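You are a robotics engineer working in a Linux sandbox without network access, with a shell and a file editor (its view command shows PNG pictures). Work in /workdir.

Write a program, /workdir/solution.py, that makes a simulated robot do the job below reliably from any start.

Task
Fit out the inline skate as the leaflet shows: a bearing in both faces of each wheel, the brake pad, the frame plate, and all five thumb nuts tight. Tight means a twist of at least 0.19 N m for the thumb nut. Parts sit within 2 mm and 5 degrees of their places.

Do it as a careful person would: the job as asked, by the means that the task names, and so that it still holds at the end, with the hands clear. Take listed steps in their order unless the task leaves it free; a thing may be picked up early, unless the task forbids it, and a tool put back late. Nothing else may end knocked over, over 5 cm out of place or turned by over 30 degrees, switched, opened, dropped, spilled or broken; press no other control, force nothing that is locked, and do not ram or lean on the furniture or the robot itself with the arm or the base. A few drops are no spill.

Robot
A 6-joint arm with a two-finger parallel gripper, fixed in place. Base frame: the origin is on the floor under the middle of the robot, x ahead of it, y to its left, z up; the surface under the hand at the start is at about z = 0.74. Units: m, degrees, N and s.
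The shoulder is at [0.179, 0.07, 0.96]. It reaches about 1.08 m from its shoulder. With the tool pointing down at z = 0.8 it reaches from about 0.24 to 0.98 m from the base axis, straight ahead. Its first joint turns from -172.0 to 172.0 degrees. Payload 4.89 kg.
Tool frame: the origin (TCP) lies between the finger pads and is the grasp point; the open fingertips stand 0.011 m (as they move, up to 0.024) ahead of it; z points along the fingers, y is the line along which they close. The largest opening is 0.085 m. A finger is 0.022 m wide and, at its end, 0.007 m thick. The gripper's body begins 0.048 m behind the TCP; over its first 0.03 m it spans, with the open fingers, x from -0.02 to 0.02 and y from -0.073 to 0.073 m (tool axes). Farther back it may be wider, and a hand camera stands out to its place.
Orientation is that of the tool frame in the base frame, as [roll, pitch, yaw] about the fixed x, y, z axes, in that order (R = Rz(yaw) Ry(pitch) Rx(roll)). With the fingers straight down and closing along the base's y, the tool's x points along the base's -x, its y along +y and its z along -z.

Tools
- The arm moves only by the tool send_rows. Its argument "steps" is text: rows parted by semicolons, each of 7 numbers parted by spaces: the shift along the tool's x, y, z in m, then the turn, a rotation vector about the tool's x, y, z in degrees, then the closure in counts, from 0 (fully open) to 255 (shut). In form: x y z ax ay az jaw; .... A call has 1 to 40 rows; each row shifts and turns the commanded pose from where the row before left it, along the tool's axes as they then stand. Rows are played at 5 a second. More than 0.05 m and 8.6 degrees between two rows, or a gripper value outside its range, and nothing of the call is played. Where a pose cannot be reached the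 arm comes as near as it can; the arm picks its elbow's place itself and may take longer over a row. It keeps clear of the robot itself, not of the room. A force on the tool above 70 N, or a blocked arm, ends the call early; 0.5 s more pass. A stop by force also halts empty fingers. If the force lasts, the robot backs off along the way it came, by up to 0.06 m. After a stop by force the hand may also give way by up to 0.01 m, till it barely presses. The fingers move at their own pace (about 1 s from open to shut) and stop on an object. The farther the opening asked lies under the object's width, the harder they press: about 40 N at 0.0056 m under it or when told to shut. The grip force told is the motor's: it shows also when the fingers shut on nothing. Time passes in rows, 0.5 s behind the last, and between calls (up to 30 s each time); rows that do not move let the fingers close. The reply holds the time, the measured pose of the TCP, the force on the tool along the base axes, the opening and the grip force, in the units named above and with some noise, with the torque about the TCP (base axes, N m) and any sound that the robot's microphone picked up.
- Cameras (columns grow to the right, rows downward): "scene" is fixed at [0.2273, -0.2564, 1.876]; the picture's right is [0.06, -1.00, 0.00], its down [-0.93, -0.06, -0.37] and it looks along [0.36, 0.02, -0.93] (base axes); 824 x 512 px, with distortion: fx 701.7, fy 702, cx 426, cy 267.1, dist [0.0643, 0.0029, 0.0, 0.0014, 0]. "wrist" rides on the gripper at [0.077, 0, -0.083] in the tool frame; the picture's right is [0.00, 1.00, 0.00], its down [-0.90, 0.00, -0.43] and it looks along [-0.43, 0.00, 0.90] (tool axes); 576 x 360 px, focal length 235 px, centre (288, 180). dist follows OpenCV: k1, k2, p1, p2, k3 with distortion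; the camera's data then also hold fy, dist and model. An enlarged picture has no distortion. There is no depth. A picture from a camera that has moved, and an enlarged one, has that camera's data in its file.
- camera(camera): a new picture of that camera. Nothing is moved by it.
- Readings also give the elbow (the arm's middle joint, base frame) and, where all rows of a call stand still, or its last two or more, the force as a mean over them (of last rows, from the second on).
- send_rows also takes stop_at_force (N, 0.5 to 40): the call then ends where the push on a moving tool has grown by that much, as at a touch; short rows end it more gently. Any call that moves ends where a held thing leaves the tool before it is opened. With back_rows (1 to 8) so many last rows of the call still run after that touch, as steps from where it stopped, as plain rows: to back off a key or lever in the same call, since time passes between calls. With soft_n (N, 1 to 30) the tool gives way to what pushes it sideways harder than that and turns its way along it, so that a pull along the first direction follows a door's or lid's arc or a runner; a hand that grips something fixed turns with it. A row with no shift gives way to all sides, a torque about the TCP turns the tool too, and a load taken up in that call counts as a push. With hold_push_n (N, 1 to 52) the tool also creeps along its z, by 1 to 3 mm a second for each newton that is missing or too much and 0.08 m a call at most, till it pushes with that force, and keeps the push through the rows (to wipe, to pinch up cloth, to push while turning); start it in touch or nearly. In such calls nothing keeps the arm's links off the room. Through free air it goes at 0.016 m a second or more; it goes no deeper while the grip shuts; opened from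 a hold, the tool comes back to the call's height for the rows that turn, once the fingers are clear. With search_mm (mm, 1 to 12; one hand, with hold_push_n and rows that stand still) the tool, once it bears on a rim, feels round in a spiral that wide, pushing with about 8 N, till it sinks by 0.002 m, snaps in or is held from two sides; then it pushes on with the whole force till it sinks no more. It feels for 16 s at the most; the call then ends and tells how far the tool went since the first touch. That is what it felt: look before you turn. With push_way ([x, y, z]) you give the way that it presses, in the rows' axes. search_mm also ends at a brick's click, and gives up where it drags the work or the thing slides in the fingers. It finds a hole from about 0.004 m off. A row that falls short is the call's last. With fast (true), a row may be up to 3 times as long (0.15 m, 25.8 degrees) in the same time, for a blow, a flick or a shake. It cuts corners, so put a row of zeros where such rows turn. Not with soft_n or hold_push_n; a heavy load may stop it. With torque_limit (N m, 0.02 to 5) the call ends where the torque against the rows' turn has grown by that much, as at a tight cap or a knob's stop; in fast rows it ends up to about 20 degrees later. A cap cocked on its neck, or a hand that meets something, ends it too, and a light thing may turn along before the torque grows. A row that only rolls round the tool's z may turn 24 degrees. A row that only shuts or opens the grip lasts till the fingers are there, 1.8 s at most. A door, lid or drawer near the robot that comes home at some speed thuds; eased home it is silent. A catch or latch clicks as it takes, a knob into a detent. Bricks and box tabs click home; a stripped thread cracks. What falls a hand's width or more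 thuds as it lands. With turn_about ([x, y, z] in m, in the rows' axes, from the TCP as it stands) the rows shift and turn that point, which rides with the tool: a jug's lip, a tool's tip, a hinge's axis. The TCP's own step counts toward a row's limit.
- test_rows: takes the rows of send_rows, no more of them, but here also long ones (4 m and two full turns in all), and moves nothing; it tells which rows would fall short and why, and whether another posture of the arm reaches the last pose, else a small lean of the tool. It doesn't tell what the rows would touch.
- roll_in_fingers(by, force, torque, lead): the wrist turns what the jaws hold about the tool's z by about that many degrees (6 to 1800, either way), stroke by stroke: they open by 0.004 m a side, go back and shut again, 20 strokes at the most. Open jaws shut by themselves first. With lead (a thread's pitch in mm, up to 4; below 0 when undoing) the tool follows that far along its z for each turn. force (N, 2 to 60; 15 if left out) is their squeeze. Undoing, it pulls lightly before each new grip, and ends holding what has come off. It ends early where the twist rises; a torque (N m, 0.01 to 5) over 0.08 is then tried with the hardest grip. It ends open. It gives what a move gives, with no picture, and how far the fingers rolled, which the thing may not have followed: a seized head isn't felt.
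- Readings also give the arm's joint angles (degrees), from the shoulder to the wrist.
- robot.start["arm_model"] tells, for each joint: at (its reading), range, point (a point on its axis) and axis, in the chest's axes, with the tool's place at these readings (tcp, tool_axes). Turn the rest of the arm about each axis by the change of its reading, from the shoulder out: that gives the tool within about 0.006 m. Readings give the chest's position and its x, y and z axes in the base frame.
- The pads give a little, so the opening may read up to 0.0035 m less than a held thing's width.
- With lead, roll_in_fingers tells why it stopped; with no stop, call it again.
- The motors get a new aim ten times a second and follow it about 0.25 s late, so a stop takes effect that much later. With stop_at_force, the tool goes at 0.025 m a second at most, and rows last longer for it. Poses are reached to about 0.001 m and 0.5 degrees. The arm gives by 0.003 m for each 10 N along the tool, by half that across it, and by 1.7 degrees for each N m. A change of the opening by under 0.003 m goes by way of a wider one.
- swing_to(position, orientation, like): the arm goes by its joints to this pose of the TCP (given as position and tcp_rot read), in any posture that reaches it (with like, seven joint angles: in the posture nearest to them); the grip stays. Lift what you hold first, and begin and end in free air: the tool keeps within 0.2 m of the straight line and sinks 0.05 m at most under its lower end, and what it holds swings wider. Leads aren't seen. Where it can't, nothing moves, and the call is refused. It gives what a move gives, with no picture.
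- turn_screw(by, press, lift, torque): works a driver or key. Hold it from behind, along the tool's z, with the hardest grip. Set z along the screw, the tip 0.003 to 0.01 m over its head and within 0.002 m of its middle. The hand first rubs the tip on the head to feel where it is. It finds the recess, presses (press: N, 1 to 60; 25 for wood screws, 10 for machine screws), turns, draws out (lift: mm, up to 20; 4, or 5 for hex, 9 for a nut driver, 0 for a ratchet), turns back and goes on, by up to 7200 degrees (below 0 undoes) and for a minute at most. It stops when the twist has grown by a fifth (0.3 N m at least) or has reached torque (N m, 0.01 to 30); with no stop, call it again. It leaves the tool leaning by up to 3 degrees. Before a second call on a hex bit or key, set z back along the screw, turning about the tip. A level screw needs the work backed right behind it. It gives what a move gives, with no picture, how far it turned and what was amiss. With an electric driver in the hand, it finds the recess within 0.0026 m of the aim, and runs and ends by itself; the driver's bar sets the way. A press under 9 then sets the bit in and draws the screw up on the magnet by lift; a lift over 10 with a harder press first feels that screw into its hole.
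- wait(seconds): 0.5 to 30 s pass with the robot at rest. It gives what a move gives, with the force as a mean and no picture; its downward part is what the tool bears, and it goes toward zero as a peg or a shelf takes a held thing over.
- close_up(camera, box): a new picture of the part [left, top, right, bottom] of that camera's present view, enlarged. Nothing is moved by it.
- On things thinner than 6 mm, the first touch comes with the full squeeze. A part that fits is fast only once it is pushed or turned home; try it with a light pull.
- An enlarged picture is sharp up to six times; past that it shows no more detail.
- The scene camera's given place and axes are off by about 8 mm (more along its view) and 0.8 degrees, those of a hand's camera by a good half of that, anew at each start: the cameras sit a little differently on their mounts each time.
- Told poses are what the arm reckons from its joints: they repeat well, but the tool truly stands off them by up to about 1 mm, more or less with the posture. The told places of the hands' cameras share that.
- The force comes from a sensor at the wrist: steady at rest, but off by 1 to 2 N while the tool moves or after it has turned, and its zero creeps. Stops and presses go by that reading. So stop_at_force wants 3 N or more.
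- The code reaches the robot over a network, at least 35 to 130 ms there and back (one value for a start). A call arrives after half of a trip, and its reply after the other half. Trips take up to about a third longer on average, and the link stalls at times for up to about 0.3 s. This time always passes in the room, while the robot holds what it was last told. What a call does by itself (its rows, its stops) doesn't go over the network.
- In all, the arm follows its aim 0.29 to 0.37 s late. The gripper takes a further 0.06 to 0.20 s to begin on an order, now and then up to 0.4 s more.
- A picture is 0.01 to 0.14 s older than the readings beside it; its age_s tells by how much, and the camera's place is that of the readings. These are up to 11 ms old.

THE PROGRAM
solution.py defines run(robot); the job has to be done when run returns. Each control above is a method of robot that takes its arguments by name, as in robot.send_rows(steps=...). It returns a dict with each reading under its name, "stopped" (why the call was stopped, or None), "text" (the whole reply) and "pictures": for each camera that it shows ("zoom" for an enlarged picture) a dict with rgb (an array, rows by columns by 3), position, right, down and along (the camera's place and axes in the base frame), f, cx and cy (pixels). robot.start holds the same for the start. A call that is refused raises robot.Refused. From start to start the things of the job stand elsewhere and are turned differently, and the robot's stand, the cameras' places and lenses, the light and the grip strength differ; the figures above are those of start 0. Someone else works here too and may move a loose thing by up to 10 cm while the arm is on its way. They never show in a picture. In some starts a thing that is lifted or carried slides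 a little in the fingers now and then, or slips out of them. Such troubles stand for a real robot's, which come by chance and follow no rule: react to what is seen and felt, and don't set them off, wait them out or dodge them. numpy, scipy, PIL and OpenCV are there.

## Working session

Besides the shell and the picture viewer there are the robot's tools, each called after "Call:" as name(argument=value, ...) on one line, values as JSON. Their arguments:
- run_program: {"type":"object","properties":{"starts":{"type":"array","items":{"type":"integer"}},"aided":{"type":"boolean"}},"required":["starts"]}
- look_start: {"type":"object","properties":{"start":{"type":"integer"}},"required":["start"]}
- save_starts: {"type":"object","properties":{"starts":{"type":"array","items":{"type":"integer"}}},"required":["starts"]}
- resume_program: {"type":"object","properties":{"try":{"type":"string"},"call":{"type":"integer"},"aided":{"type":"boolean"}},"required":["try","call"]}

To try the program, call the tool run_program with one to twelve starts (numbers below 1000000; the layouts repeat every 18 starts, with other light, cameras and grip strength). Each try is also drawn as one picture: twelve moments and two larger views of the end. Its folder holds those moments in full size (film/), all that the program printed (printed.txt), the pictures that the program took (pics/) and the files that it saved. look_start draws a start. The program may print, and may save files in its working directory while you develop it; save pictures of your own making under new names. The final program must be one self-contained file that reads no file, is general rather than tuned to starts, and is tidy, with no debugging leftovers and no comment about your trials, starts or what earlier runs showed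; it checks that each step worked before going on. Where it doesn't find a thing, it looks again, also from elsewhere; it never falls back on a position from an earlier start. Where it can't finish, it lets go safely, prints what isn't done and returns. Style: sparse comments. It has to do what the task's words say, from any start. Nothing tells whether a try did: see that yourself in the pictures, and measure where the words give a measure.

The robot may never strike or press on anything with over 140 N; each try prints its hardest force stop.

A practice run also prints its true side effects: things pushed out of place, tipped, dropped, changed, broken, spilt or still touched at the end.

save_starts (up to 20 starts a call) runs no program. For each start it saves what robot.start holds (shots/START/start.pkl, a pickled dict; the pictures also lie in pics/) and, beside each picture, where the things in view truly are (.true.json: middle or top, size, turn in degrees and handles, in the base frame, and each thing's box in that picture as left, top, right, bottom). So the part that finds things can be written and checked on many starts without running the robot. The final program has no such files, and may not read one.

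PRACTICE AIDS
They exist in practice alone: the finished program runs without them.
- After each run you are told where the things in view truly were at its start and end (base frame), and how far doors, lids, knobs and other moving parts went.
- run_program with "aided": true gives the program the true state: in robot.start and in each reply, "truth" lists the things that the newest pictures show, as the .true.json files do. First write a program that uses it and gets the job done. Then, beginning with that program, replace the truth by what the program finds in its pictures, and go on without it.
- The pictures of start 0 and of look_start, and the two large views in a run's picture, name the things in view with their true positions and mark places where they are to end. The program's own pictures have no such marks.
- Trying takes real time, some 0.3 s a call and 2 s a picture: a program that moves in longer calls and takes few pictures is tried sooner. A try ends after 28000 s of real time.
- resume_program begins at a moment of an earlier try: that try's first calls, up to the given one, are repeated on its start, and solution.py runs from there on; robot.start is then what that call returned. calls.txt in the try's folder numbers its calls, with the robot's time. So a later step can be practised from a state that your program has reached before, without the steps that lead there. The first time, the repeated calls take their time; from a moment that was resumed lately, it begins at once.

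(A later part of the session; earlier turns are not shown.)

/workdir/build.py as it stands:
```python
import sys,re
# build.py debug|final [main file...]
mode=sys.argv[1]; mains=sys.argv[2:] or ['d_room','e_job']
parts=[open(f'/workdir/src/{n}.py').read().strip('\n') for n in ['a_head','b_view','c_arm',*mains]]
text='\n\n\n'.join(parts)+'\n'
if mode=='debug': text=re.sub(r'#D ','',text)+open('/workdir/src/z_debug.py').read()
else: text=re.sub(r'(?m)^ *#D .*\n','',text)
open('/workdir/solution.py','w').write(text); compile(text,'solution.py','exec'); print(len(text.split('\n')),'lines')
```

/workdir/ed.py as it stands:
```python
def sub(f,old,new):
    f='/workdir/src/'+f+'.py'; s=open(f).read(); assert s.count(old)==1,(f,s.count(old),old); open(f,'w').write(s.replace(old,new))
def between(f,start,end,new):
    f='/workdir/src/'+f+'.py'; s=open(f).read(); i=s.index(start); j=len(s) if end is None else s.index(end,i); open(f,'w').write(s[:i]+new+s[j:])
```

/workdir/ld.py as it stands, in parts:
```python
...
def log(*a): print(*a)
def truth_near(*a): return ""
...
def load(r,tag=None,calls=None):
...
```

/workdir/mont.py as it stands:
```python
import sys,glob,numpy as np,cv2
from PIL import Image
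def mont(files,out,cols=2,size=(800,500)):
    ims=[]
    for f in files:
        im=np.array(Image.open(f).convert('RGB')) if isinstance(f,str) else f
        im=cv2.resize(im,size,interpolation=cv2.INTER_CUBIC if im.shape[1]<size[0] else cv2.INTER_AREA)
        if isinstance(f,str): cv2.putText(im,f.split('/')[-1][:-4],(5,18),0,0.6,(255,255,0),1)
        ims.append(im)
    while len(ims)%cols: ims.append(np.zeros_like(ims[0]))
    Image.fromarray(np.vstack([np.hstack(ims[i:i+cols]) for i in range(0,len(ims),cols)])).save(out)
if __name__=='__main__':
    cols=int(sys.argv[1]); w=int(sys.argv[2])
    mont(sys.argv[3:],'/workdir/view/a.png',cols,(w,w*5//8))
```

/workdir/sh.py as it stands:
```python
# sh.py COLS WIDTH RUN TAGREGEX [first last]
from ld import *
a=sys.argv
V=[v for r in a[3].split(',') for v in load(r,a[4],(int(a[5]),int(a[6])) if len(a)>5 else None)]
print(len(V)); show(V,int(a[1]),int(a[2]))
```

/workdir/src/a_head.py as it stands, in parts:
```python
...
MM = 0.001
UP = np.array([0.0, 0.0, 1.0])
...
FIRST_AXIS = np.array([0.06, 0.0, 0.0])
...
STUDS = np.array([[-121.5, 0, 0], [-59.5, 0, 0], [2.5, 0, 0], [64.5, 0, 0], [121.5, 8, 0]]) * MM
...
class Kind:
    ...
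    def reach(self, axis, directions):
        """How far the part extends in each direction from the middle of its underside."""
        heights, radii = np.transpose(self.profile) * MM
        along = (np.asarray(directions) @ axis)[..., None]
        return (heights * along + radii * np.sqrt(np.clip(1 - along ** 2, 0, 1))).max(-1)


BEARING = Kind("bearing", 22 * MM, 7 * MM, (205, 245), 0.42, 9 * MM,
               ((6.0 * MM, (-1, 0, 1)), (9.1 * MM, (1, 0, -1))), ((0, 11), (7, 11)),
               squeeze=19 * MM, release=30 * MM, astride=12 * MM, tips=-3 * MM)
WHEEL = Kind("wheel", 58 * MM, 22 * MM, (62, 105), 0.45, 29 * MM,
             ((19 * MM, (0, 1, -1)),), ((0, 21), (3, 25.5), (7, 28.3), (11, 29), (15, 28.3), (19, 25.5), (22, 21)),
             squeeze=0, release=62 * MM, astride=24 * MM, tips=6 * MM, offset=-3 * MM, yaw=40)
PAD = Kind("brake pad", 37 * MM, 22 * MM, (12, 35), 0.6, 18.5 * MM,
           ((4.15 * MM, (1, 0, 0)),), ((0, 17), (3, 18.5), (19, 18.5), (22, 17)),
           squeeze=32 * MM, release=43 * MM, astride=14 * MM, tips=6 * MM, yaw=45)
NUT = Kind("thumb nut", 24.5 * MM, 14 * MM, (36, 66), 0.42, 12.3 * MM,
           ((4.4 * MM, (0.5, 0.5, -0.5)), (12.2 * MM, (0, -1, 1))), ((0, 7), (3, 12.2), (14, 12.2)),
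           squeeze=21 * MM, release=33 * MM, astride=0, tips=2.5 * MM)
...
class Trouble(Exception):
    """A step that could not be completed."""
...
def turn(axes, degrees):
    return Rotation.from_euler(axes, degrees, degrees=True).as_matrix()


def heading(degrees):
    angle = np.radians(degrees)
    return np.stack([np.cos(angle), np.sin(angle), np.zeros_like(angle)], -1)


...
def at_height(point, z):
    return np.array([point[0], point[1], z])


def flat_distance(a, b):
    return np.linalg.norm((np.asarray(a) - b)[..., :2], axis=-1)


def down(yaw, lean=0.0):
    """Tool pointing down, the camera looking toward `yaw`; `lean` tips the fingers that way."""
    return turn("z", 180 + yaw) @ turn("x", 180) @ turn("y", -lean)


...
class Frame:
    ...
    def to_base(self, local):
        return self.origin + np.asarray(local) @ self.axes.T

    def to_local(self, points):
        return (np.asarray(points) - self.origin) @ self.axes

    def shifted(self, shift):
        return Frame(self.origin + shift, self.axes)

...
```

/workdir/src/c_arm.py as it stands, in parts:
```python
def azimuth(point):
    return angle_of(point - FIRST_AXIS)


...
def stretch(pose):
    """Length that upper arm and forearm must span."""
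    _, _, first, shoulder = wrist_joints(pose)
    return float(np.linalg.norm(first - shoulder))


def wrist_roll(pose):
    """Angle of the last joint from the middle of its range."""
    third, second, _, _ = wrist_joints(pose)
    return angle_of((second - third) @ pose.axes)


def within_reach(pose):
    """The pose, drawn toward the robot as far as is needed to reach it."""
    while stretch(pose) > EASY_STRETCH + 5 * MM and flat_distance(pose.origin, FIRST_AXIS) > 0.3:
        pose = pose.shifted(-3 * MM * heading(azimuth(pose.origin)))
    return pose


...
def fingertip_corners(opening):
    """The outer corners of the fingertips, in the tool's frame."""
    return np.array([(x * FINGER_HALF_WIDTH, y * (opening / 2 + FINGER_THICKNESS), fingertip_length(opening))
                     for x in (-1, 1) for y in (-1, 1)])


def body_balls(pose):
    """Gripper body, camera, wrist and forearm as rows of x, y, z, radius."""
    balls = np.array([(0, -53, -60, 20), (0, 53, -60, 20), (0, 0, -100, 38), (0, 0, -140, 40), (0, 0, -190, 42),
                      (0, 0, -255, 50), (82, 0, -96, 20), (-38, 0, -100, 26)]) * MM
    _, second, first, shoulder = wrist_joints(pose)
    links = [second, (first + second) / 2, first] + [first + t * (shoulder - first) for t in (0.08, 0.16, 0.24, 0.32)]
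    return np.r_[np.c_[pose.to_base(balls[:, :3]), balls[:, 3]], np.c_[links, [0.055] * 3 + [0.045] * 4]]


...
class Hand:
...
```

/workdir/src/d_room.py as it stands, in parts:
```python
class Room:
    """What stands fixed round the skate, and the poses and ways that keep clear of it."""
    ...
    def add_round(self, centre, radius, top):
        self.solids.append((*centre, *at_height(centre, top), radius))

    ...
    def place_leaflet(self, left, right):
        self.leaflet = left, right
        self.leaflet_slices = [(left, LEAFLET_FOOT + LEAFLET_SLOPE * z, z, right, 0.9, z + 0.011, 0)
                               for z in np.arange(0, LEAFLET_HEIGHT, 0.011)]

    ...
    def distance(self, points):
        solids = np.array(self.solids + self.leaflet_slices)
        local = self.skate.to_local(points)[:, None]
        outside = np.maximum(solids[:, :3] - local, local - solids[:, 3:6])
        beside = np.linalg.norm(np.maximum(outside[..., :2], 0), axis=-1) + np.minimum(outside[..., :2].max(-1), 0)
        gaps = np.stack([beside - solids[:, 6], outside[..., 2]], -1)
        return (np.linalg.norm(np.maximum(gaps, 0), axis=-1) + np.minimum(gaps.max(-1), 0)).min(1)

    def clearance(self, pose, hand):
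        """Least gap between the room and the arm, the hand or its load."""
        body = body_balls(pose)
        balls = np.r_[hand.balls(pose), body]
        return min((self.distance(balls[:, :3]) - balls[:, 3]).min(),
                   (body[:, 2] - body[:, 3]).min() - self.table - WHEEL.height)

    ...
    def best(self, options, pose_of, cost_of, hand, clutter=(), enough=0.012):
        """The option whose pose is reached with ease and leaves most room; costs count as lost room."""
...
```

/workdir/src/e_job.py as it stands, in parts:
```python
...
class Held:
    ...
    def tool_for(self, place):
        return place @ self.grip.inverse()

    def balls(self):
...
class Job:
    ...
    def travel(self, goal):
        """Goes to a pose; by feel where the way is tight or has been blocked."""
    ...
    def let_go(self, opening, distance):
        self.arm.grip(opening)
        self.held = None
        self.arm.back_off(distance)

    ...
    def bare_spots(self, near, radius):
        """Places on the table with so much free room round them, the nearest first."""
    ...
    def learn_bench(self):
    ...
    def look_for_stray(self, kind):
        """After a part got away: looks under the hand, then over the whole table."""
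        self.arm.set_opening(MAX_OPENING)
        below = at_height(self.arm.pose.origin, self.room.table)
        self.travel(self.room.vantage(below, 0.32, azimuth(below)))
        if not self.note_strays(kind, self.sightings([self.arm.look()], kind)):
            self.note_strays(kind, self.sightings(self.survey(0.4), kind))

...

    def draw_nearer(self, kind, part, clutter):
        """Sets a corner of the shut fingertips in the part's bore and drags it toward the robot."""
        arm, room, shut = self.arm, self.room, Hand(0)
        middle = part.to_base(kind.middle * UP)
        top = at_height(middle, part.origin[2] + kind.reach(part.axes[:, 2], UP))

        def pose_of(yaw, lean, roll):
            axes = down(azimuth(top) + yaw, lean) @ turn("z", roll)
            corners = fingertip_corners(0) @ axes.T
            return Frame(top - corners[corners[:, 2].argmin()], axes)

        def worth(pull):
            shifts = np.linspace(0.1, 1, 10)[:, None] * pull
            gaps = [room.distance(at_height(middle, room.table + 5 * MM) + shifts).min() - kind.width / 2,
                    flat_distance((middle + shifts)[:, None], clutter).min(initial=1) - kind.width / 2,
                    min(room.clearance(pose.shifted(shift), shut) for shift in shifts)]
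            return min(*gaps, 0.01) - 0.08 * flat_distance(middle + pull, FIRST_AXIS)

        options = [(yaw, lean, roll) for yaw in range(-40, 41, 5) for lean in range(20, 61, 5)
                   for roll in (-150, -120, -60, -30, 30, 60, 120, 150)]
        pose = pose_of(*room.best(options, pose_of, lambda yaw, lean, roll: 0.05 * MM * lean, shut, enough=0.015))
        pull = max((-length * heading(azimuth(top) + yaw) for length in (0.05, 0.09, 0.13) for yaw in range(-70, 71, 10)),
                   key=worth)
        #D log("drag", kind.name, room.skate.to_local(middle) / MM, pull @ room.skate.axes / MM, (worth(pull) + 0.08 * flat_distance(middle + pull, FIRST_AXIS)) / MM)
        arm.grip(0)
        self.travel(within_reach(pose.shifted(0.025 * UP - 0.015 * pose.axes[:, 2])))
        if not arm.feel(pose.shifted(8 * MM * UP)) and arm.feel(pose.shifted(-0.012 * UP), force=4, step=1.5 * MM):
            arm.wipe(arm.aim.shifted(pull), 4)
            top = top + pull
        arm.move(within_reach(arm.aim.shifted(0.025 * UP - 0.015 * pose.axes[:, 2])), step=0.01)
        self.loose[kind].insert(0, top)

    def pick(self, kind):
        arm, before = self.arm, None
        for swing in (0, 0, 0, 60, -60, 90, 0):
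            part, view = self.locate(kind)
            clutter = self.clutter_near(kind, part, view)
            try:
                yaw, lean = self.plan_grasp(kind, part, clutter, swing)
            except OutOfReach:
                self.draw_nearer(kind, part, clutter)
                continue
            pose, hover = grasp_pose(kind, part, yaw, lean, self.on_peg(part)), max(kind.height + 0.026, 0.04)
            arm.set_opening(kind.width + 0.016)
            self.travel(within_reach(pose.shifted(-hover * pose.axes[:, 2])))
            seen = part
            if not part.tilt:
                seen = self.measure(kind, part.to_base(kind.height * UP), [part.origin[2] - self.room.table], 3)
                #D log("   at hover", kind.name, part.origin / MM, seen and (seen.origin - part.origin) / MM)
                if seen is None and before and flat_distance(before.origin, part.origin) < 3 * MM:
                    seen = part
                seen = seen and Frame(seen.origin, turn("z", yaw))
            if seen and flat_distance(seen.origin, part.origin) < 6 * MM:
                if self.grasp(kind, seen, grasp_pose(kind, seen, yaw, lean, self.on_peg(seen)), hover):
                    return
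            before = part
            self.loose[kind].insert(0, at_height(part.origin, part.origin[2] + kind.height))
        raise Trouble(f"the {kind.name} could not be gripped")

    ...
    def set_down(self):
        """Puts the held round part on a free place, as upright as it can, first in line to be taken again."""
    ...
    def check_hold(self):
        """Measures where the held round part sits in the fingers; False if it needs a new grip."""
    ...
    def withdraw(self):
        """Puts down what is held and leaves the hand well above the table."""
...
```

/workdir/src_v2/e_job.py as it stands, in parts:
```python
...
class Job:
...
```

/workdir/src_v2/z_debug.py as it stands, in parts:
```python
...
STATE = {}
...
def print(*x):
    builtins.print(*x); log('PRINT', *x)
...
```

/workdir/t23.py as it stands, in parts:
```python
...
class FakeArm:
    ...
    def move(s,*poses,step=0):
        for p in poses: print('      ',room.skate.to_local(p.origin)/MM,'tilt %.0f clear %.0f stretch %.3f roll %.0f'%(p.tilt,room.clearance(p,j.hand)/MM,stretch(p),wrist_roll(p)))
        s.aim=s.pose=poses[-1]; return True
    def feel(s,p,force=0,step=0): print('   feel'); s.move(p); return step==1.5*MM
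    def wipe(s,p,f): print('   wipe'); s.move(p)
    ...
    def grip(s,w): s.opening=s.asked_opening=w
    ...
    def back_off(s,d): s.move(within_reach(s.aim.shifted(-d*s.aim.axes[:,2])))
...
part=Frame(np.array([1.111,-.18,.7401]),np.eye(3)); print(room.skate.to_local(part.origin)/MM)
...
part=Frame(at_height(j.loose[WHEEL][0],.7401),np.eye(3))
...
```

View /workdir/runs/019_start35/film.png

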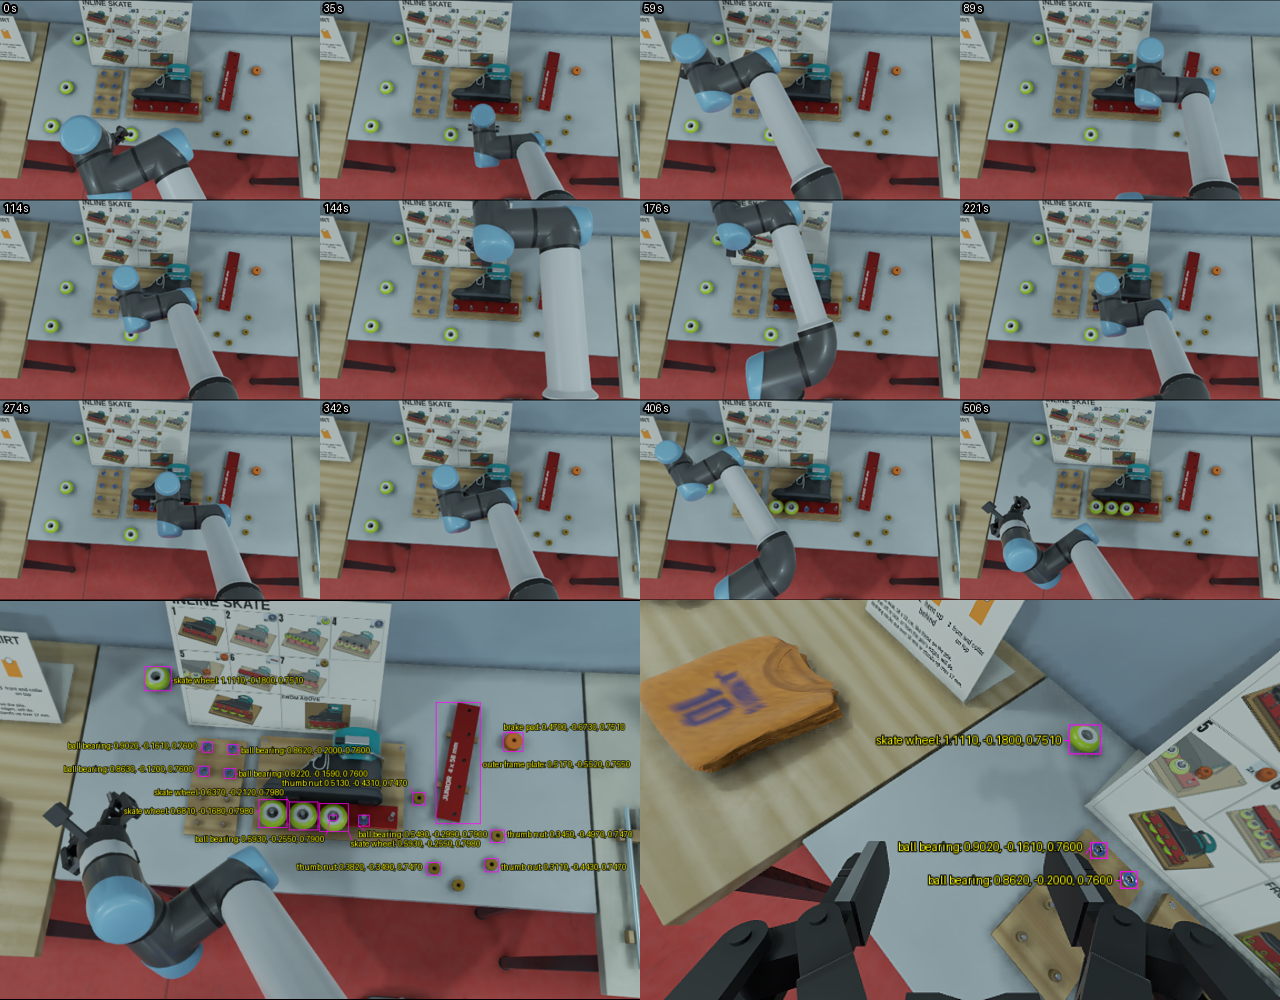

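```bash
cd /workdir && python3 sh.py 2 900 019_start35 'locate|measure' 262 266; python3 -c "
from PIL import Image
im=Image.open('shots/17/pics/000_scene.png').crop((120,130,480,400)).resize((1440,1080),Image.LANCZOS); im.save('view/b.png')"
```

```text
2
```

View /workdir/view/a.png

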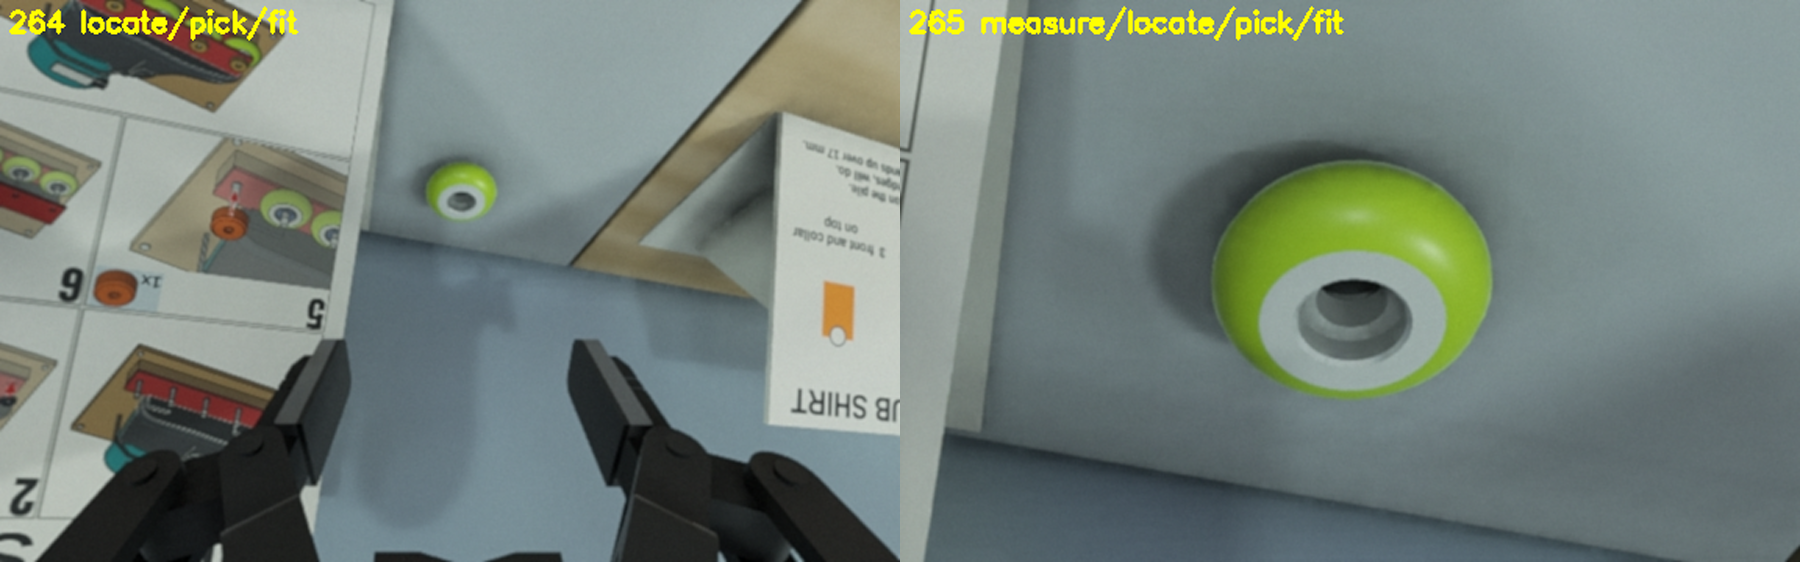

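View /workdir/view/b.png

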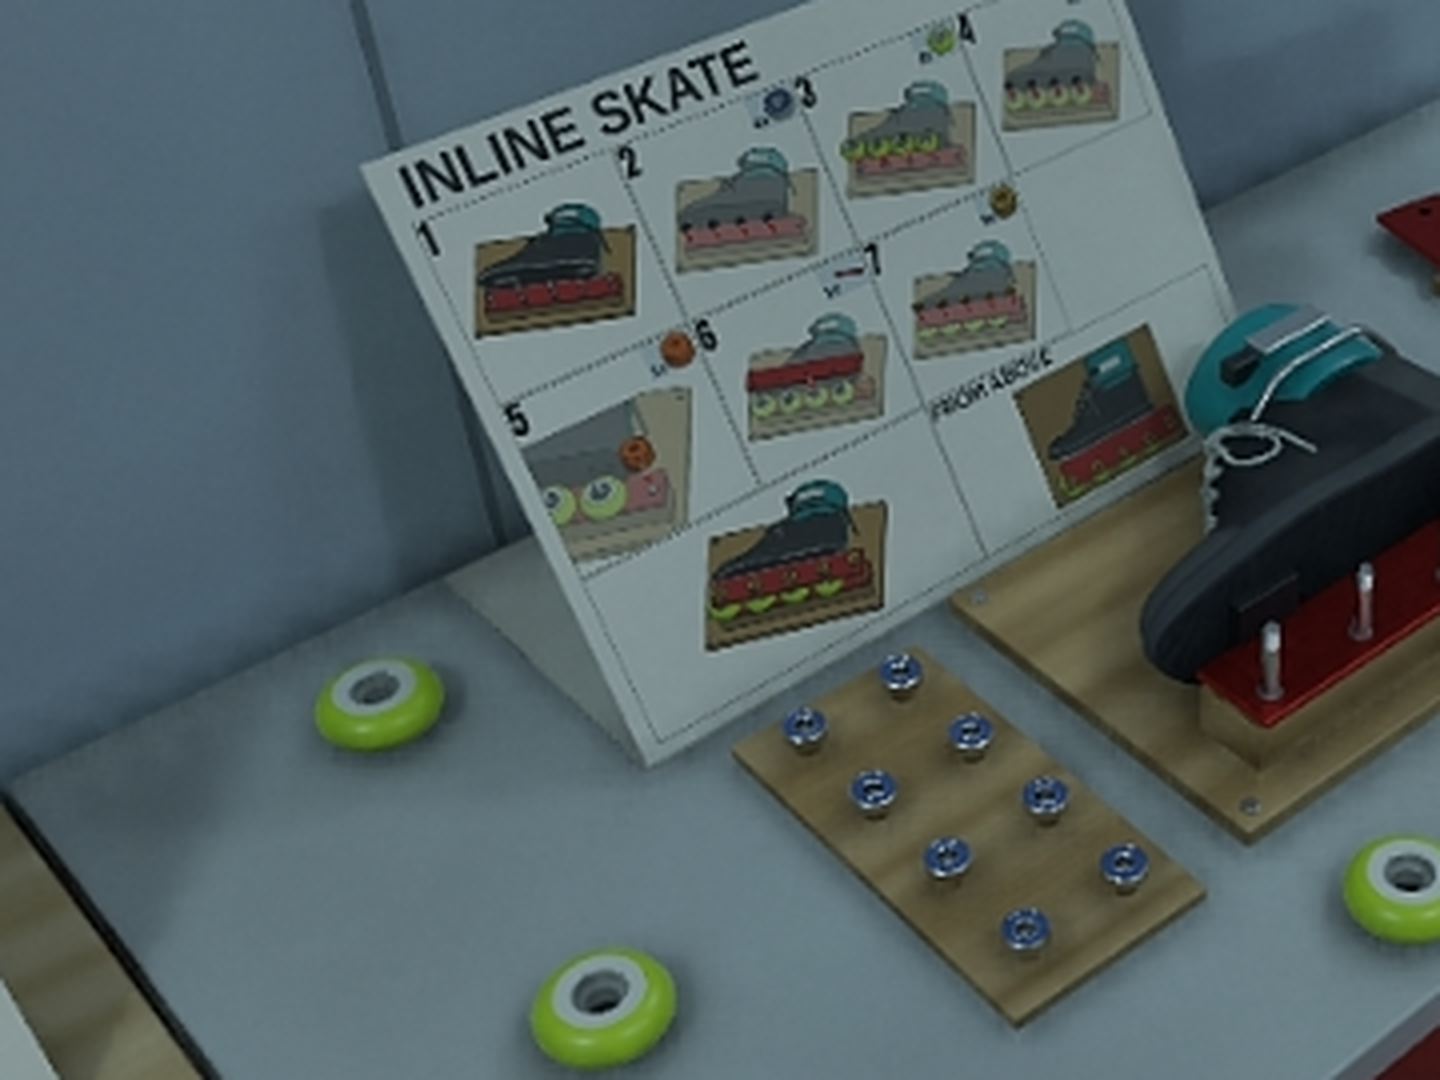

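```bash
cd /workdir && cat > t24.py <<'EOF'
from ld import *
room=Room(Frame(np.array([594.8,-254.32,740.12])*MM,turn('z',-135.008))); room.place_leaflet(-0.351,0.076)
for i in range(3): room.add_round(STUDS[i],.029,.069)
top=np.array([1.111,-.18,.7401+.022]); 
def pose_of(op,yaw, lean, roll):
    axes = down(azimuth(top) + yaw, lean) @ turn("z", roll)
    corners = fingertip_corners(op) @ axes.T
    return Frame(top -3*MM*UP-4*MM*heading(azimuth(top)+yaw)- corners[corners[:, 2].argmin()], axes)
res=[]
for op in (0,.03,.05,.07,.085):
 for yaw in range(-30,21,5):
  for lean in range(30,66,5):
    for roll in range(-170,171,10):
        p=pose_of(op,yaw,lean,roll)
        if stretch(p)>0.816: continue
        body=body_balls(p); balls=np.r_[Hand(op).balls(p),body]
        g=room.distance(balls[:,:3])-balls[:,3]
        res.append((room.clearance(p,Hand(op))/MM,op/MM,yaw,lean,roll,stretch(p)*1000,wrist_roll(p),g.argmin()-10,*room.skate.to_local(balls[g.argmin(),:3])/MM,((body[:,2]-body[:,3]).min()-room.table)/MM))
res=np.array(res); 
for lim in (804,810,814):
    r=res[res[:,5]<lim]; r=r[np.argsort(-r[:,0])]; print(lim); print(r[:10])
EOF
python3 t24.py; grep -h -i -E "short|reach" runs/*/log.txt | cut -c1-250 | head -20
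```

```text
804
[[  -1.59   70.     15.     45.      0.    803.81   17.29    2.   -384.5   230.31  108.45   27.63]
 [  -5.69   50.     10.     45.      0.    803.66   13.24    0.   -365.31  290.18   83.33   30.8 ]
 [  -8.91   70.     20.     45.      0.    803.32   22.03    2.   -377.48  233.51  108.45   27.63]
 [ -10.45   85.     20.     50.   -170.    803.56 -169.85   11.   -118.46  104.12  131.78   50.1 ]
 [ -10.45   85.     20.     50.     10.    803.56   10.15   11.   -118.46  104.12  131.78   20.33]
 [ -11.12   50.     15.     45.      0.    802.97   17.82    2.   -375.68  235.98  111.61   30.8 ]
 [ -12.16   70.     15.     50.     10.    801.37    6.13   11.   -123.33   99.59  132.41   22.69]
 [ -12.16   70.     15.     50.   -170.    801.37 -173.87   11.   -123.33   99.59  132.41   52.45]
 [ -12.96   70.     20.     50.     10.    801.25   10.58    2.   -373.61  233.93  107.12   22.69]
 [ -12.96   70.     20.     50.   -170.    801.25 -169.42    2.   -373.61  233.93  107.12   52.45]]
810
[[  -0.4    70.     10.     45.      0.    805.57   12.73   11.   -142.89   95.77  146.28   27.63]
 [  -0.84   70.     15.     45.   -170.    808.9  -172.69    1.   -370.16  289.56   78.69   58.69]
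 [  -0.84   70.     15.     45.     10.    808.9     7.31    0.   -370.16  289.56   78.69   33.55]
 [  -1.03   50.      0.     45.      0.    808.83    4.47    0.   -369.97  281.44   83.33   30.8 ]
 [  -1.59   70.     15.     45.      0.    803.81   17.29    2.   -384.5   230.31  108.45   27.63]
 [  -1.66   85.     15.     45.      0.    805.96   16.87   11.   -137.32   98.8   144.08   23.94]
 [  -1.9    70.      5.     45.      0.    808.57    8.31   11.   -156.05   91.78  145.37   27.63]
 [  -3.55   50.      5.     45.      0.    805.62    8.81    0.   -367.45  285.71   83.33   30.8 ]
 [  -3.98   85.     20.     50.     20.    809.04    0.2     2.   -383.61  236.84  110.77   29.17]
 [  -3.98   85.     20.     50.   -160.    809.04 -179.8     2.   -383.61  236.84  110.77   51.17]]
814
[[   5.36   85.     15.     45.     10.    811.85    6.88   11.   -139.98  104.17  149.57   30.78]
 [   5.36   85.     15.     45.   -170.    811.85 -173.12   11.   -139.98  104.17  149.57   55.92]
 [   3.71   70.      5.     45.   -170.    813.28  178.38   11.   -157.25   96.59  150.01   58.69]
 [   3.71   70.      5.     45.     10.    813.28   -1.62   11.   -157.25   96.59  150.01   33.55]
 [   2.16   70.     15.     40.      0.    813.35   18.27    6.   -344.37  196.98   58.77   38.77]
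 [   1.85   50.     -5.     45.      0.    813.27    0.19    0.   -372.85  277.41   83.33   30.8 ]
 [   1.33   70.     10.     45.     10.    810.49    2.78    0.   -372.33  285.51   78.69   33.55]
 [   1.33   70.     10.     45.   -170.    810.49 -177.22    1.   -372.33  285.51   78.69   58.69]
 [   0.57   70.      0.     45.      0.    812.79    3.99   11.   -169.69   88.59  144.84   27.63]
 [   0.14   85.     20.     45.     10.    810.62   11.56    3.   -364.92  218.92  139.     30.78]]
```

```bash
cd /workdir && python3 - <<'EOF'
from ed import *
sub('c_arm','[0.055] * 3 + [0.045] * 4','[0.055] * 3 + [0.04] * 4')
between('e_job','    def draw_nearer','    def pick(self','''    def draw_nearer(self, kind, part, clutter):
        """Sets the corner of a fingertip in the part's bore and drags it toward the robot."""
        arm, room = self.arm, self.room
        middle = part.to_base(kind.middle * UP)
        top = at_height(middle, part.origin[2] + kind.reach(part.axes[:, 2], UP))
        hand = Hand(0.072 if kind is WHEEL else 0.05)

        def pose_of(yaw, lean, roll):
            axes = down(azimuth(top) + yaw, lean) @ turn("z", roll)
            corners = fingertip_corners(hand.opening) @ axes.T
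            hook = top - 0.06 * kind.width * (UP + heading(azimuth(top) + yaw))
            return Frame(hook - corners[corners[:, 2].argmin()], axes)

        def worth(pull):
            shifts = np.linspace(0.2, 1, 9)[:, None] * pull
            gaps = [room.distance(at_height(middle, room.table + 5 * MM) + shifts).min() - kind.width / 2,
                    flat_distance((middle + shifts)[:, None], clutter).min(initial=1) - kind.width / 2,
                    min(room.clearance(pose.shifted(shift), hand) for shift in shifts)]
            return min(*gaps, 0.01) - 0.08 * flat_distance(middle + pull, FIRST_AXIS)

        options = [(yaw, lean, roll) for yaw in range(-30, 31, 3) for lean in range(21, 58, 3)
                   for roll in (-20, -10, -3, 3, 10, 20)]
        pose = pose_of(*room.best(options, pose_of, lambda yaw, lean, roll: 0.05 * MM * lean, hand, enough=0.015))
        pull = max((-length * heading(azimuth(top) + yaw) for length in (0.05, 0.09, 0.13) for yaw in range(-70, 71, 10)),
                   key=worth)
        #D log("drag", kind.name, room.skate.to_local(middle) / MM, pull @ room.skate.axes / MM, (worth(pull) + 0.08 * flat_distance(middle + pull, FIRST_AXIS)) / MM)
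        away = 0.025 * UP - 0.015 * pose.axes[:, 2]
        arm.grip(hand.opening)
        self.travel(within_reach(pose.shifted(away)))
        if not arm.feel(pose.shifted(7 * MM * UP)) and arm.feel(pose.shifted(-0.012 * UP), force=4, step=1.5 * MM):
            arm.wipe(arm.aim.shifted(pull), 3)
            top = top + pull
        arm.move(within_reach(arm.aim.shifted(away)), step=0.01)
        self.loose[kind].insert(0, top)

''')
EOF
D=1 python3 t23.py; grep -h " best " runs/01[89]*/log.txt | awk '{for(i=1;i<=NF;i++) if($i=="stretch" && $(i+1)>0.795) print}' | head -20
```

```text
[-417.6   312.4    -0.02]
   best [-20  42   0] worth 16.0 clear 30.0 stretch 0.784 roll -14
   best [-225.01    0.  ] worth -inf clear -32.4 stretch 0.962 roll 152
it is out of reach
0.13208341598510742
   best [12 45  3] worth -9.4 clear 3.4 stretch 0.807 roll 11
drag wheel [-417.6   312.4    10.98] [ -54.34 -118.1     0.  ] 4.094039184693782
   route 25 short 5.6 gap -4.4 
NOTE by feel -4.4430882204913695
   feel
       [-393.83  225.43  187.03] tilt 150 clear 28 stretch 0.784 roll -14
   feel
       [-393.83  225.43  187.03] tilt 150 clear 28 stretch 0.784 roll -14
   feel
       [-393.83  -71.7   187.03] tilt 150 clear 187 stretch 0.584 roll -27
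   feel
       [-435.07  -76.     98.2 ] tilt 135 clear 66 stretch 0.542 roll 1
   feel
       [-435.07  -76.     98.2 ] tilt 135 clear 66 stretch 0.542 roll 1
   feel
       [-435.07  270.87   98.2 ] tilt 135 clear -4 stretch 0.793 roll 12
   feel
       [-435.07  270.87   74.07] tilt 135 clear -4 stretch 0.794 roll 12
   feel
       [-435.07  270.87   74.07] tilt 135 clear -4 stretch 0.794 roll 12
   feel
       [-442.87  278.06   45.47] tilt 135 clear 3 stretch 0.806 roll 11
   feel
       [-442.87  278.06   26.47] tilt 135 clear -6 stretch 0.808 roll 11
   wipe
       [-497.21  159.97   26.47] tilt 135 clear -6 stretch 0.753 roll 6
       [-489.42  152.77   62.07] tilt 135 clear 30 stretch 0.739 roll 6
1.4106621742248535
   best [ 0 34  0] worth 18.2 clear 89.0 stretch 0.781 roll 8
       [-441.28  159.89  172.33] tilt 158 clear 93 stretch 0.781 roll 8
   best [-5.01 27.  ] worth 1.9 clear 29.3 stretch 0.794 roll 6
(-5.00800000000001, 27)
   best [ 0 10  0] worth 23.0 clear 46.4 stretch 0.798 roll 8
   best [ 0 14  0] worth 22.2 clear 69.7 stretch 0.796 roll 8
   best [-79.05   6.  ] worth 5.1 clear 43.4 stretch 0.796 roll -33
   best [-63.77  12.  ] worth 4.2 clear 43.2 stretch 0.799 roll -28
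   best [0. 0. 6.] worth 2.2 clear 39.4 stretch 0.799 roll 62
   best [0. 0. 6.] worth 2.2 clear 38.0 stretch 0.800 roll 62
   best [0 6 0] worth 23.8 clear 50.9 stretch 0.798 roll 8
   best [-40.92  33.  ] worth 1.1 clear 20.8 stretch 0.798 roll 7
   best [ 0 10  0] worth 23.0 clear 152.8 stretch 0.800 roll 8
   best [ 0 14  0] worth 22.2 clear 140.1 stretch 0.796 roll 8
   best [ 0 22  0] worth 20.6 clear 77.0 stretch 0.796 roll 8
   best [ 0 14  0] worth 22.2 clear 137.9 stretch 0.797 roll 8
   best [ 0 14  0] worth 22.2 clear 137.8 stretch 0.797 roll 8
   best [ 0 14  0] worth 22.2 clear 137.9 stretch 0.797 roll 8
   best [ 0 14  0] worth 22.2 clear 137.9 stretch 0.797 roll 8
   best [ 0 14  0] worth 22.2 clear 137.7 stretch 0.797 roll 8
   best [ 0 14  0] worth 22.2 clear 168.2 stretch 0.797 roll 8
   best [ 0 18  0] worth 21.4 clear 87.8 stretch 0.799 roll 8
   best [185.22 -48.  ] worth -77.3 clear -46.4 stretch 0.810 roll -161
```

```bash
cd /workdir && python3 - <<'EOF'
from ed import *
sub('e_job','away = 0.025 * UP - 0.015 * pose.axes[:, 2]','away = 0.02 * UP + 0.015 * pull / np.linalg.norm(pull)')
EOF
D=1 python3 t23.py; cat src/exp2.py
```

```text
[-417.6   312.4    -0.02]
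   best [-20  42   0] worth 16.0 clear 30.0 stretch 0.784 roll -14
   best [-225.01    0.  ] worth -inf clear -32.4 stretch 0.962 roll 152
it is out of reach
0.13102412223815918
   best [12 45  3] worth -9.4 clear 3.4 stretch 0.807 roll 11
drag wheel [-417.6   312.4    10.98] [ -54.34 -118.1     0.  ] 4.094039184693782
   route 25 short 4.2 gap 9.6 
       [-393.83  225.43  187.03] tilt 150 clear 28 stretch 0.784 roll -14
       [-393.83  225.43  187.03] tilt 150 clear 28 stretch 0.784 roll -14
       [-393.83  -71.7   187.03] tilt 150 clear 187 stretch 0.584 roll -27
       [-449.14  -76.     63.2 ] tilt 135 clear 31 stretch 0.556 roll -0
       [-449.14  -76.     63.2 ] tilt 135 clear 31 stretch 0.556 roll -0
       [-449.14  264.44   63.2 ] tilt 135 clear 10 stretch 0.798 roll 11
       [-449.14  264.44   58.47] tilt 135 clear 10 stretch 0.798 roll 11
       [-449.14  264.44   58.47] tilt 135 clear 10 stretch 0.798 roll 11
   feel
       [-442.87  278.06   45.47] tilt 135 clear 3 stretch 0.806 roll 11
   feel
       [-442.87  278.06   26.47] tilt 135 clear -6 stretch 0.808 roll 11
   wipe
       [-497.21  159.97   26.47] tilt 135 clear -6 stretch 0.753 roll 6
       [-503.48  146.34   46.47] tilt 135 clear 14 stretch 0.745 roll 5
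1.468757152557373
   best [ 0 34  0] worth 18.2 clear 89.0 stretch 0.781 roll 8
       [-441.28  159.89  172.33] tilt 158 clear 93 stretch 0.781 roll 8
   best [-5.01 27.  ] worth 1.9 clear 29.3 stretch 0.794 roll 6
(-5.00800000000001, 27)
def run(robot):
    a = Arm(robot); a.set_opening(0.043)
    def where(tag):
        robot.camera(camera='wrist')
        t = [t for t in STATE['truth'] if 'plate' in t['name']]
        log(tag, *((t[0]['centre'], t[0]['yaw'], t[0]['tilt'], t[0]['foot_top_z']) if t else ()))
        return t[0] if t else None
    sk = Frame(np.array([.6497, -.1585, TABLE]), turn('z', -90))
    # sole height
    a.set_opening(0)
    for u in (-.1, -.06, -.02, .017, .06, .09):
        p = sk.to_base([u, .0445, .135])
        a.move(p + .03 * UP, down(-90)); a.move(p); a.feel(p - .03 * UP, force=4, step=.001); log('sole', u, a.position[2] * 1000 - 23.2); a.move(p + .03 * UP)
    P = np.array([0.7275, -0.3775, .758])
    a.set_opening(.07)
    a.move(at_height(a.position, .95))
    a.arrive(*viewpoint(P, 8, .33, 12)); v = a.look()
    t = where('rest')
    bars = red_bars(v, .758); log(bars)
    for b in bars:
        for f in both_ways(b): log(fit_plate(v, f, .005))
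    plate = Frame(at_height(t['centre'], .758), turn('z', 8)); plate.origin = plate.origin - .011 * plate.axes[:, 1]
    g = np.array([.010, .011, -.006 - .003 + .020])
    a.move(plate.to_base(g) + .05 * UP, down(8)); a.feel(plate.to_base(g)); a.grip(0); where('grip')
    held = Frame(a.rotation.T @ (plate.origin - a.position), a.rotation.T @ plate.axes)
    a.move(a.position + .03 * UP, step=.01); a.move(at_height(a.position, .9), step=.02); where('up')
    def pose(z, roll):
        axes = sk.axes @ turn('x', roll)
        R = axes @ held.axes.T
        origin = sk.to_base([0, 0, z]) + .006 * axes[:, 2]
        return origin - R @ held.origin, R
    p, R = pose(.13, 0)
    a.move(p, R, via=[(at_height(a.position, .9) - [.12, 0, 0], down(-20)), (p - [.06, 0, 0], R)], step=.02); where('over')
    a.arrive(*pose(.095, 25)); a.arrive(*pose(.092, 25)); where('hover'); a.look(); robot.close_up(camera='scene', box=[330, 180, 530, 305])
    a.feel(*pose(.080, 25), force=5, step=.001); where('down')
    log('hole bottom', (a.position + a.rotation @ held.to_base([0, 0, -.006]))[2] * 1000)
    a.grip(.056); where('open'); a.look()
    a.move(a.position - .04 * a.rotation[:, 2], step=.01); where('away')
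    a.set_opening(0)
    for u in (-.028, .034, -.09, .093):
        p = sk.to_base([u, 0, .135])
        a.move(p, down(-90)); a.feel(p - .045 * UP, force=8, step=.002); log('press', u, a.position[2] * 1000 - 23.2); where('pressed'); a.move(p)
```

```bash
cd /workdir && cat > t25.py <<'EOF'
from ld import *
for i in range(18):
    s=pickle.load(open(f'shots/{i}/start.pkl','rb'))
    T=json.load(open(f'shots/{i}/pics/000_scene.true.json'))
    T=T if isinstance(T,list) else T.get('things')
    w=[round(float(flat_distance(t['centre'],FIRST_AXIS)),3) for t in T if 'wheel' in t['name']]
    o=[(t['name'][:5],round(float(flat_distance(t['centre'],FIRST_AXIS)),2)) for t in T if ('pad' in t['name'] or 'plate' in t['name'])]
    n=[round(float(flat_distance(t['centre'],FIRST_AXIS)),2) for t in T if 'nut' in t['name']]
    print(i,s['position'],s['tcp_rot'][2],sorted(w),o,max(n,default=0))
print(s.keys())
EOF
python3 t25.py
```

```text
0 [0.439, -0.3816, 1.0608] -179.9 [0.547, 0.614, 0.661, 0.809] [('brake', 0.64), ('outer', 0.92)] 1.03
1 [0.5589, 0.0451, 1.1248] 180.0 [0.48, 0.583, 0.656, 0.767] [('brake', 0.92), ('outer', 0.75)] 0.98
2 [0.3975, -0.4291, 1.0804] 180.0 [0.542, 0.655, 0.725, 0.872] [('brake', 0.85), ('outer', 0.66)] 0.7
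3 [0.3927, -0.4838, 1.0417] -179.8 [0.372, 0.592, 0.632, 0.792] [('brake', 0.46), ('outer', 0.68)] 0.86
4 [0.4396, 0.3315, 1.08] 180.0 [0.587, 0.701, 0.79, 0.889] [('brake', 0.58), ('outer', 0.76)] 0.9
5 [0.4893, 0.2315, 1.0828] -179.9 [0.523, 0.578, 0.678, 0.845] [('brake', 0.99), ('outer', 0.82)] 0.99
6 [0.6257, -0.1053, 1.0711] -180.0 [0.496, 0.665, 0.723, 0.851] [('brake', 0.71), ('outer', 0.54)] 0.6
7 [0.3477, -0.4036, 1.0648] -179.9 [0.566, 0.659, 0.729, 0.827] [('brake', 0.92), ('outer', 0.73)] 0.79
8 [0.5968, 0.0751, 1.0451] -179.9 [0.55, 0.6, 0.693, 0.799] [('brake', 0.92), ('outer', 0.77)] 0.66
9 [0.3783, 0.2125, 1.1244] -179.9 [0.58, 0.712, 0.799, 0.9] [('brake', 0.55), ('outer', 0.74)] 0.9
10 [0.5948, -0.2363, 1.093] -179.9 [0.619, 0.714, 0.717, 0.885] [('brake', 0.89), ('outer', 0.78)] 0.76
11 [0.557, -0.0608, 1.1208] 180.0 [0.556, 0.786, 0.905, 0.952] [('brake', 0.89), ('outer', 0.63)] 0.8
12 [0.4275, -0.1976, 1.1061] -179.9 [0.535, 0.551, 0.683, 0.848] [('brake', 0.87), ('outer', 0.87)] 0.82
13 [0.5351, 0.1662, 1.0942] -180.0 [0.453, 0.581, 0.624, 0.71] [('brake', 0.85), ('outer', 0.74)] 0.85
14 [0.515, -0.2694, 1.0271] -179.9 [0.506, 0.568, 0.725, 0.853] [('brake', 0.73), ('outer', 0.77)] 0.93
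15 [0.3169, -0.3126, 1.06] -179.9 [0.494, 0.635, 0.636, 0.815] [('brake', 0.68), ('outer', 0.85)] 0.99
16 [0.4243, -0.4175, 1.0869] 180.0 [0.614, 0.733, 0.845, 0.946] [('brake', 0.88), ('outer', 0.8)] 1.0
17 [0.4671, -0.2728, 1.065] -179.9 [0.563, 0.815, 0.899, 1.066] [('brake', 0.79), ('outer', 0.72)] 0.63
dict_keys(['stopped', 'text', 'time_s', 'position', 'tcp_rot', 'wrist_force', 'moment', 'opening', 'gripper_force', 'joint angles', 'elbow', 'chest position', 'chest axes', 'pictures', 'arm_model'])
```

```bash
cd /workdir && python3 - <<'EOF'
import json,pickle
L=[]
for i in range(18):
    T=json.load(open(f'shots/{i}/pics/000_scene.true.json')); T=T if isinstance(T,list) else T.get('things')
    s=pickle.load(open(f'shots/{i}/start.pkl','rb'))
    L.append([round(v,3) for v in s['position']])
open('src/x_test.py','w').write('''
STARTS = np.array(%s)
def layout_of(robot):
    return int(np.linalg.norm(STARTS - robot.start["position"], axis=1).argmin())

def true_state(job, kind):
    return [(np.array(t["centre"]) / MM, t.get("tilt"), t["foot_top_z"]) for t in STATE.get("truth", []) if kind.name in t["name"] and flat_distance(t["centre"], job.arm.pose.origin) < 0.2]

def get_upright(job, kind):
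    for _ in range(8):
        try:
            job.pick(kind)
            tool = job.held.tool_for(Frame(np.zeros(3), np.eye(3)))
            if tool.tilt > 177:
                job.travel(Frame(job.room.skate.to_base([0, -0.09, 0.08]), down(job.room.facing)))
                if job.check_hold():
                    log("NOTE upright in hand", truth_near(kind.name, job.arm.pose.origin))
                    return
            job.set_down()
            log("NOTE put down", truth_near(kind.name, job.arm.pose.origin))
        except Slipped:
            log("SLIPPED"); job.arm.back_off(0.03); job.look_for_stray(kind)
    raise Trouble("not upright")

def drop(job, kind, height, lean, spot=None):
    log("===== drop", kind.name, height, lean, STATE["calls"])
    room = job.room
    spot = job.bare_spots(room.skate.to_base([0.1, -0.1, 0.0]), 0.07)[0] if spot is None else room.skate.to_base(spot)
    job.travel(Frame(at_height(spot, room.table + height + 0.02), down(room.facing + 90, lean)))
    job.let_go(kind.width + 0.016, 0.03)
    job.look_for_stray(kind)
    log("NOTE dropped", true_state(job, kind))

def drops(job, kind, plan):
    for args in plan:
        get_upright(job, kind)
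        drop(job, kind, *args)
    get_upright(job, kind)
    job.set_down()

full_run = run
def run(robot):
    scenario = SCENARIOS.get(layout_of(robot))
    log("layout", layout_of(robot), np.linalg.norm(STARTS - robot.start["position"], axis=1).min())
    if scenario is None:
        return full_run(robot)
    job = Job(robot)
    job.learn_bench()
    for step in scenario:
        try:
            step(job)
        except Trouble as trouble:
            print("Stopped:", trouble)
            job.withdraw()
    job.withdraw()
''' % L)
EOF
cat > src/x_a.py <<'EOF'
SCENARIOS = {
    2: [lambda j: drops(j, NUT, [(0.05, 39), (0.06, -50), (0.08, 39), (0.07, -50), (0.1, 20), (0.06, -50)])],
    3: [lambda j: drops(j, BEARING, [(0.05, 39), (0.06, -50), (0.08, 0), (0.07, -50)]),
        lambda j: drops(j, PAD, [(0.06, 39), (0.06, -50), (0.08, 39), (0.1, -50)])],
    4: [lambda j: drops(j, WHEEL, [(0.06, 39), (0.07, -50), (0.11, 0, [-0.1, -0.02, 0]), (0.05, 0, [-0.05, -0.055, 0])]),
        lambda j: drops(j, BEARING, [(0.1, 0, [-0.09, 0.0, 0]), (0.1, 0, [0.03, 0.02, 0]), (0.1, 0, [0.03, -0.02, 0])])],
}
EOF
python3 build.py debug d_room e_job x_test x_a
```

```text
1788 lines
```

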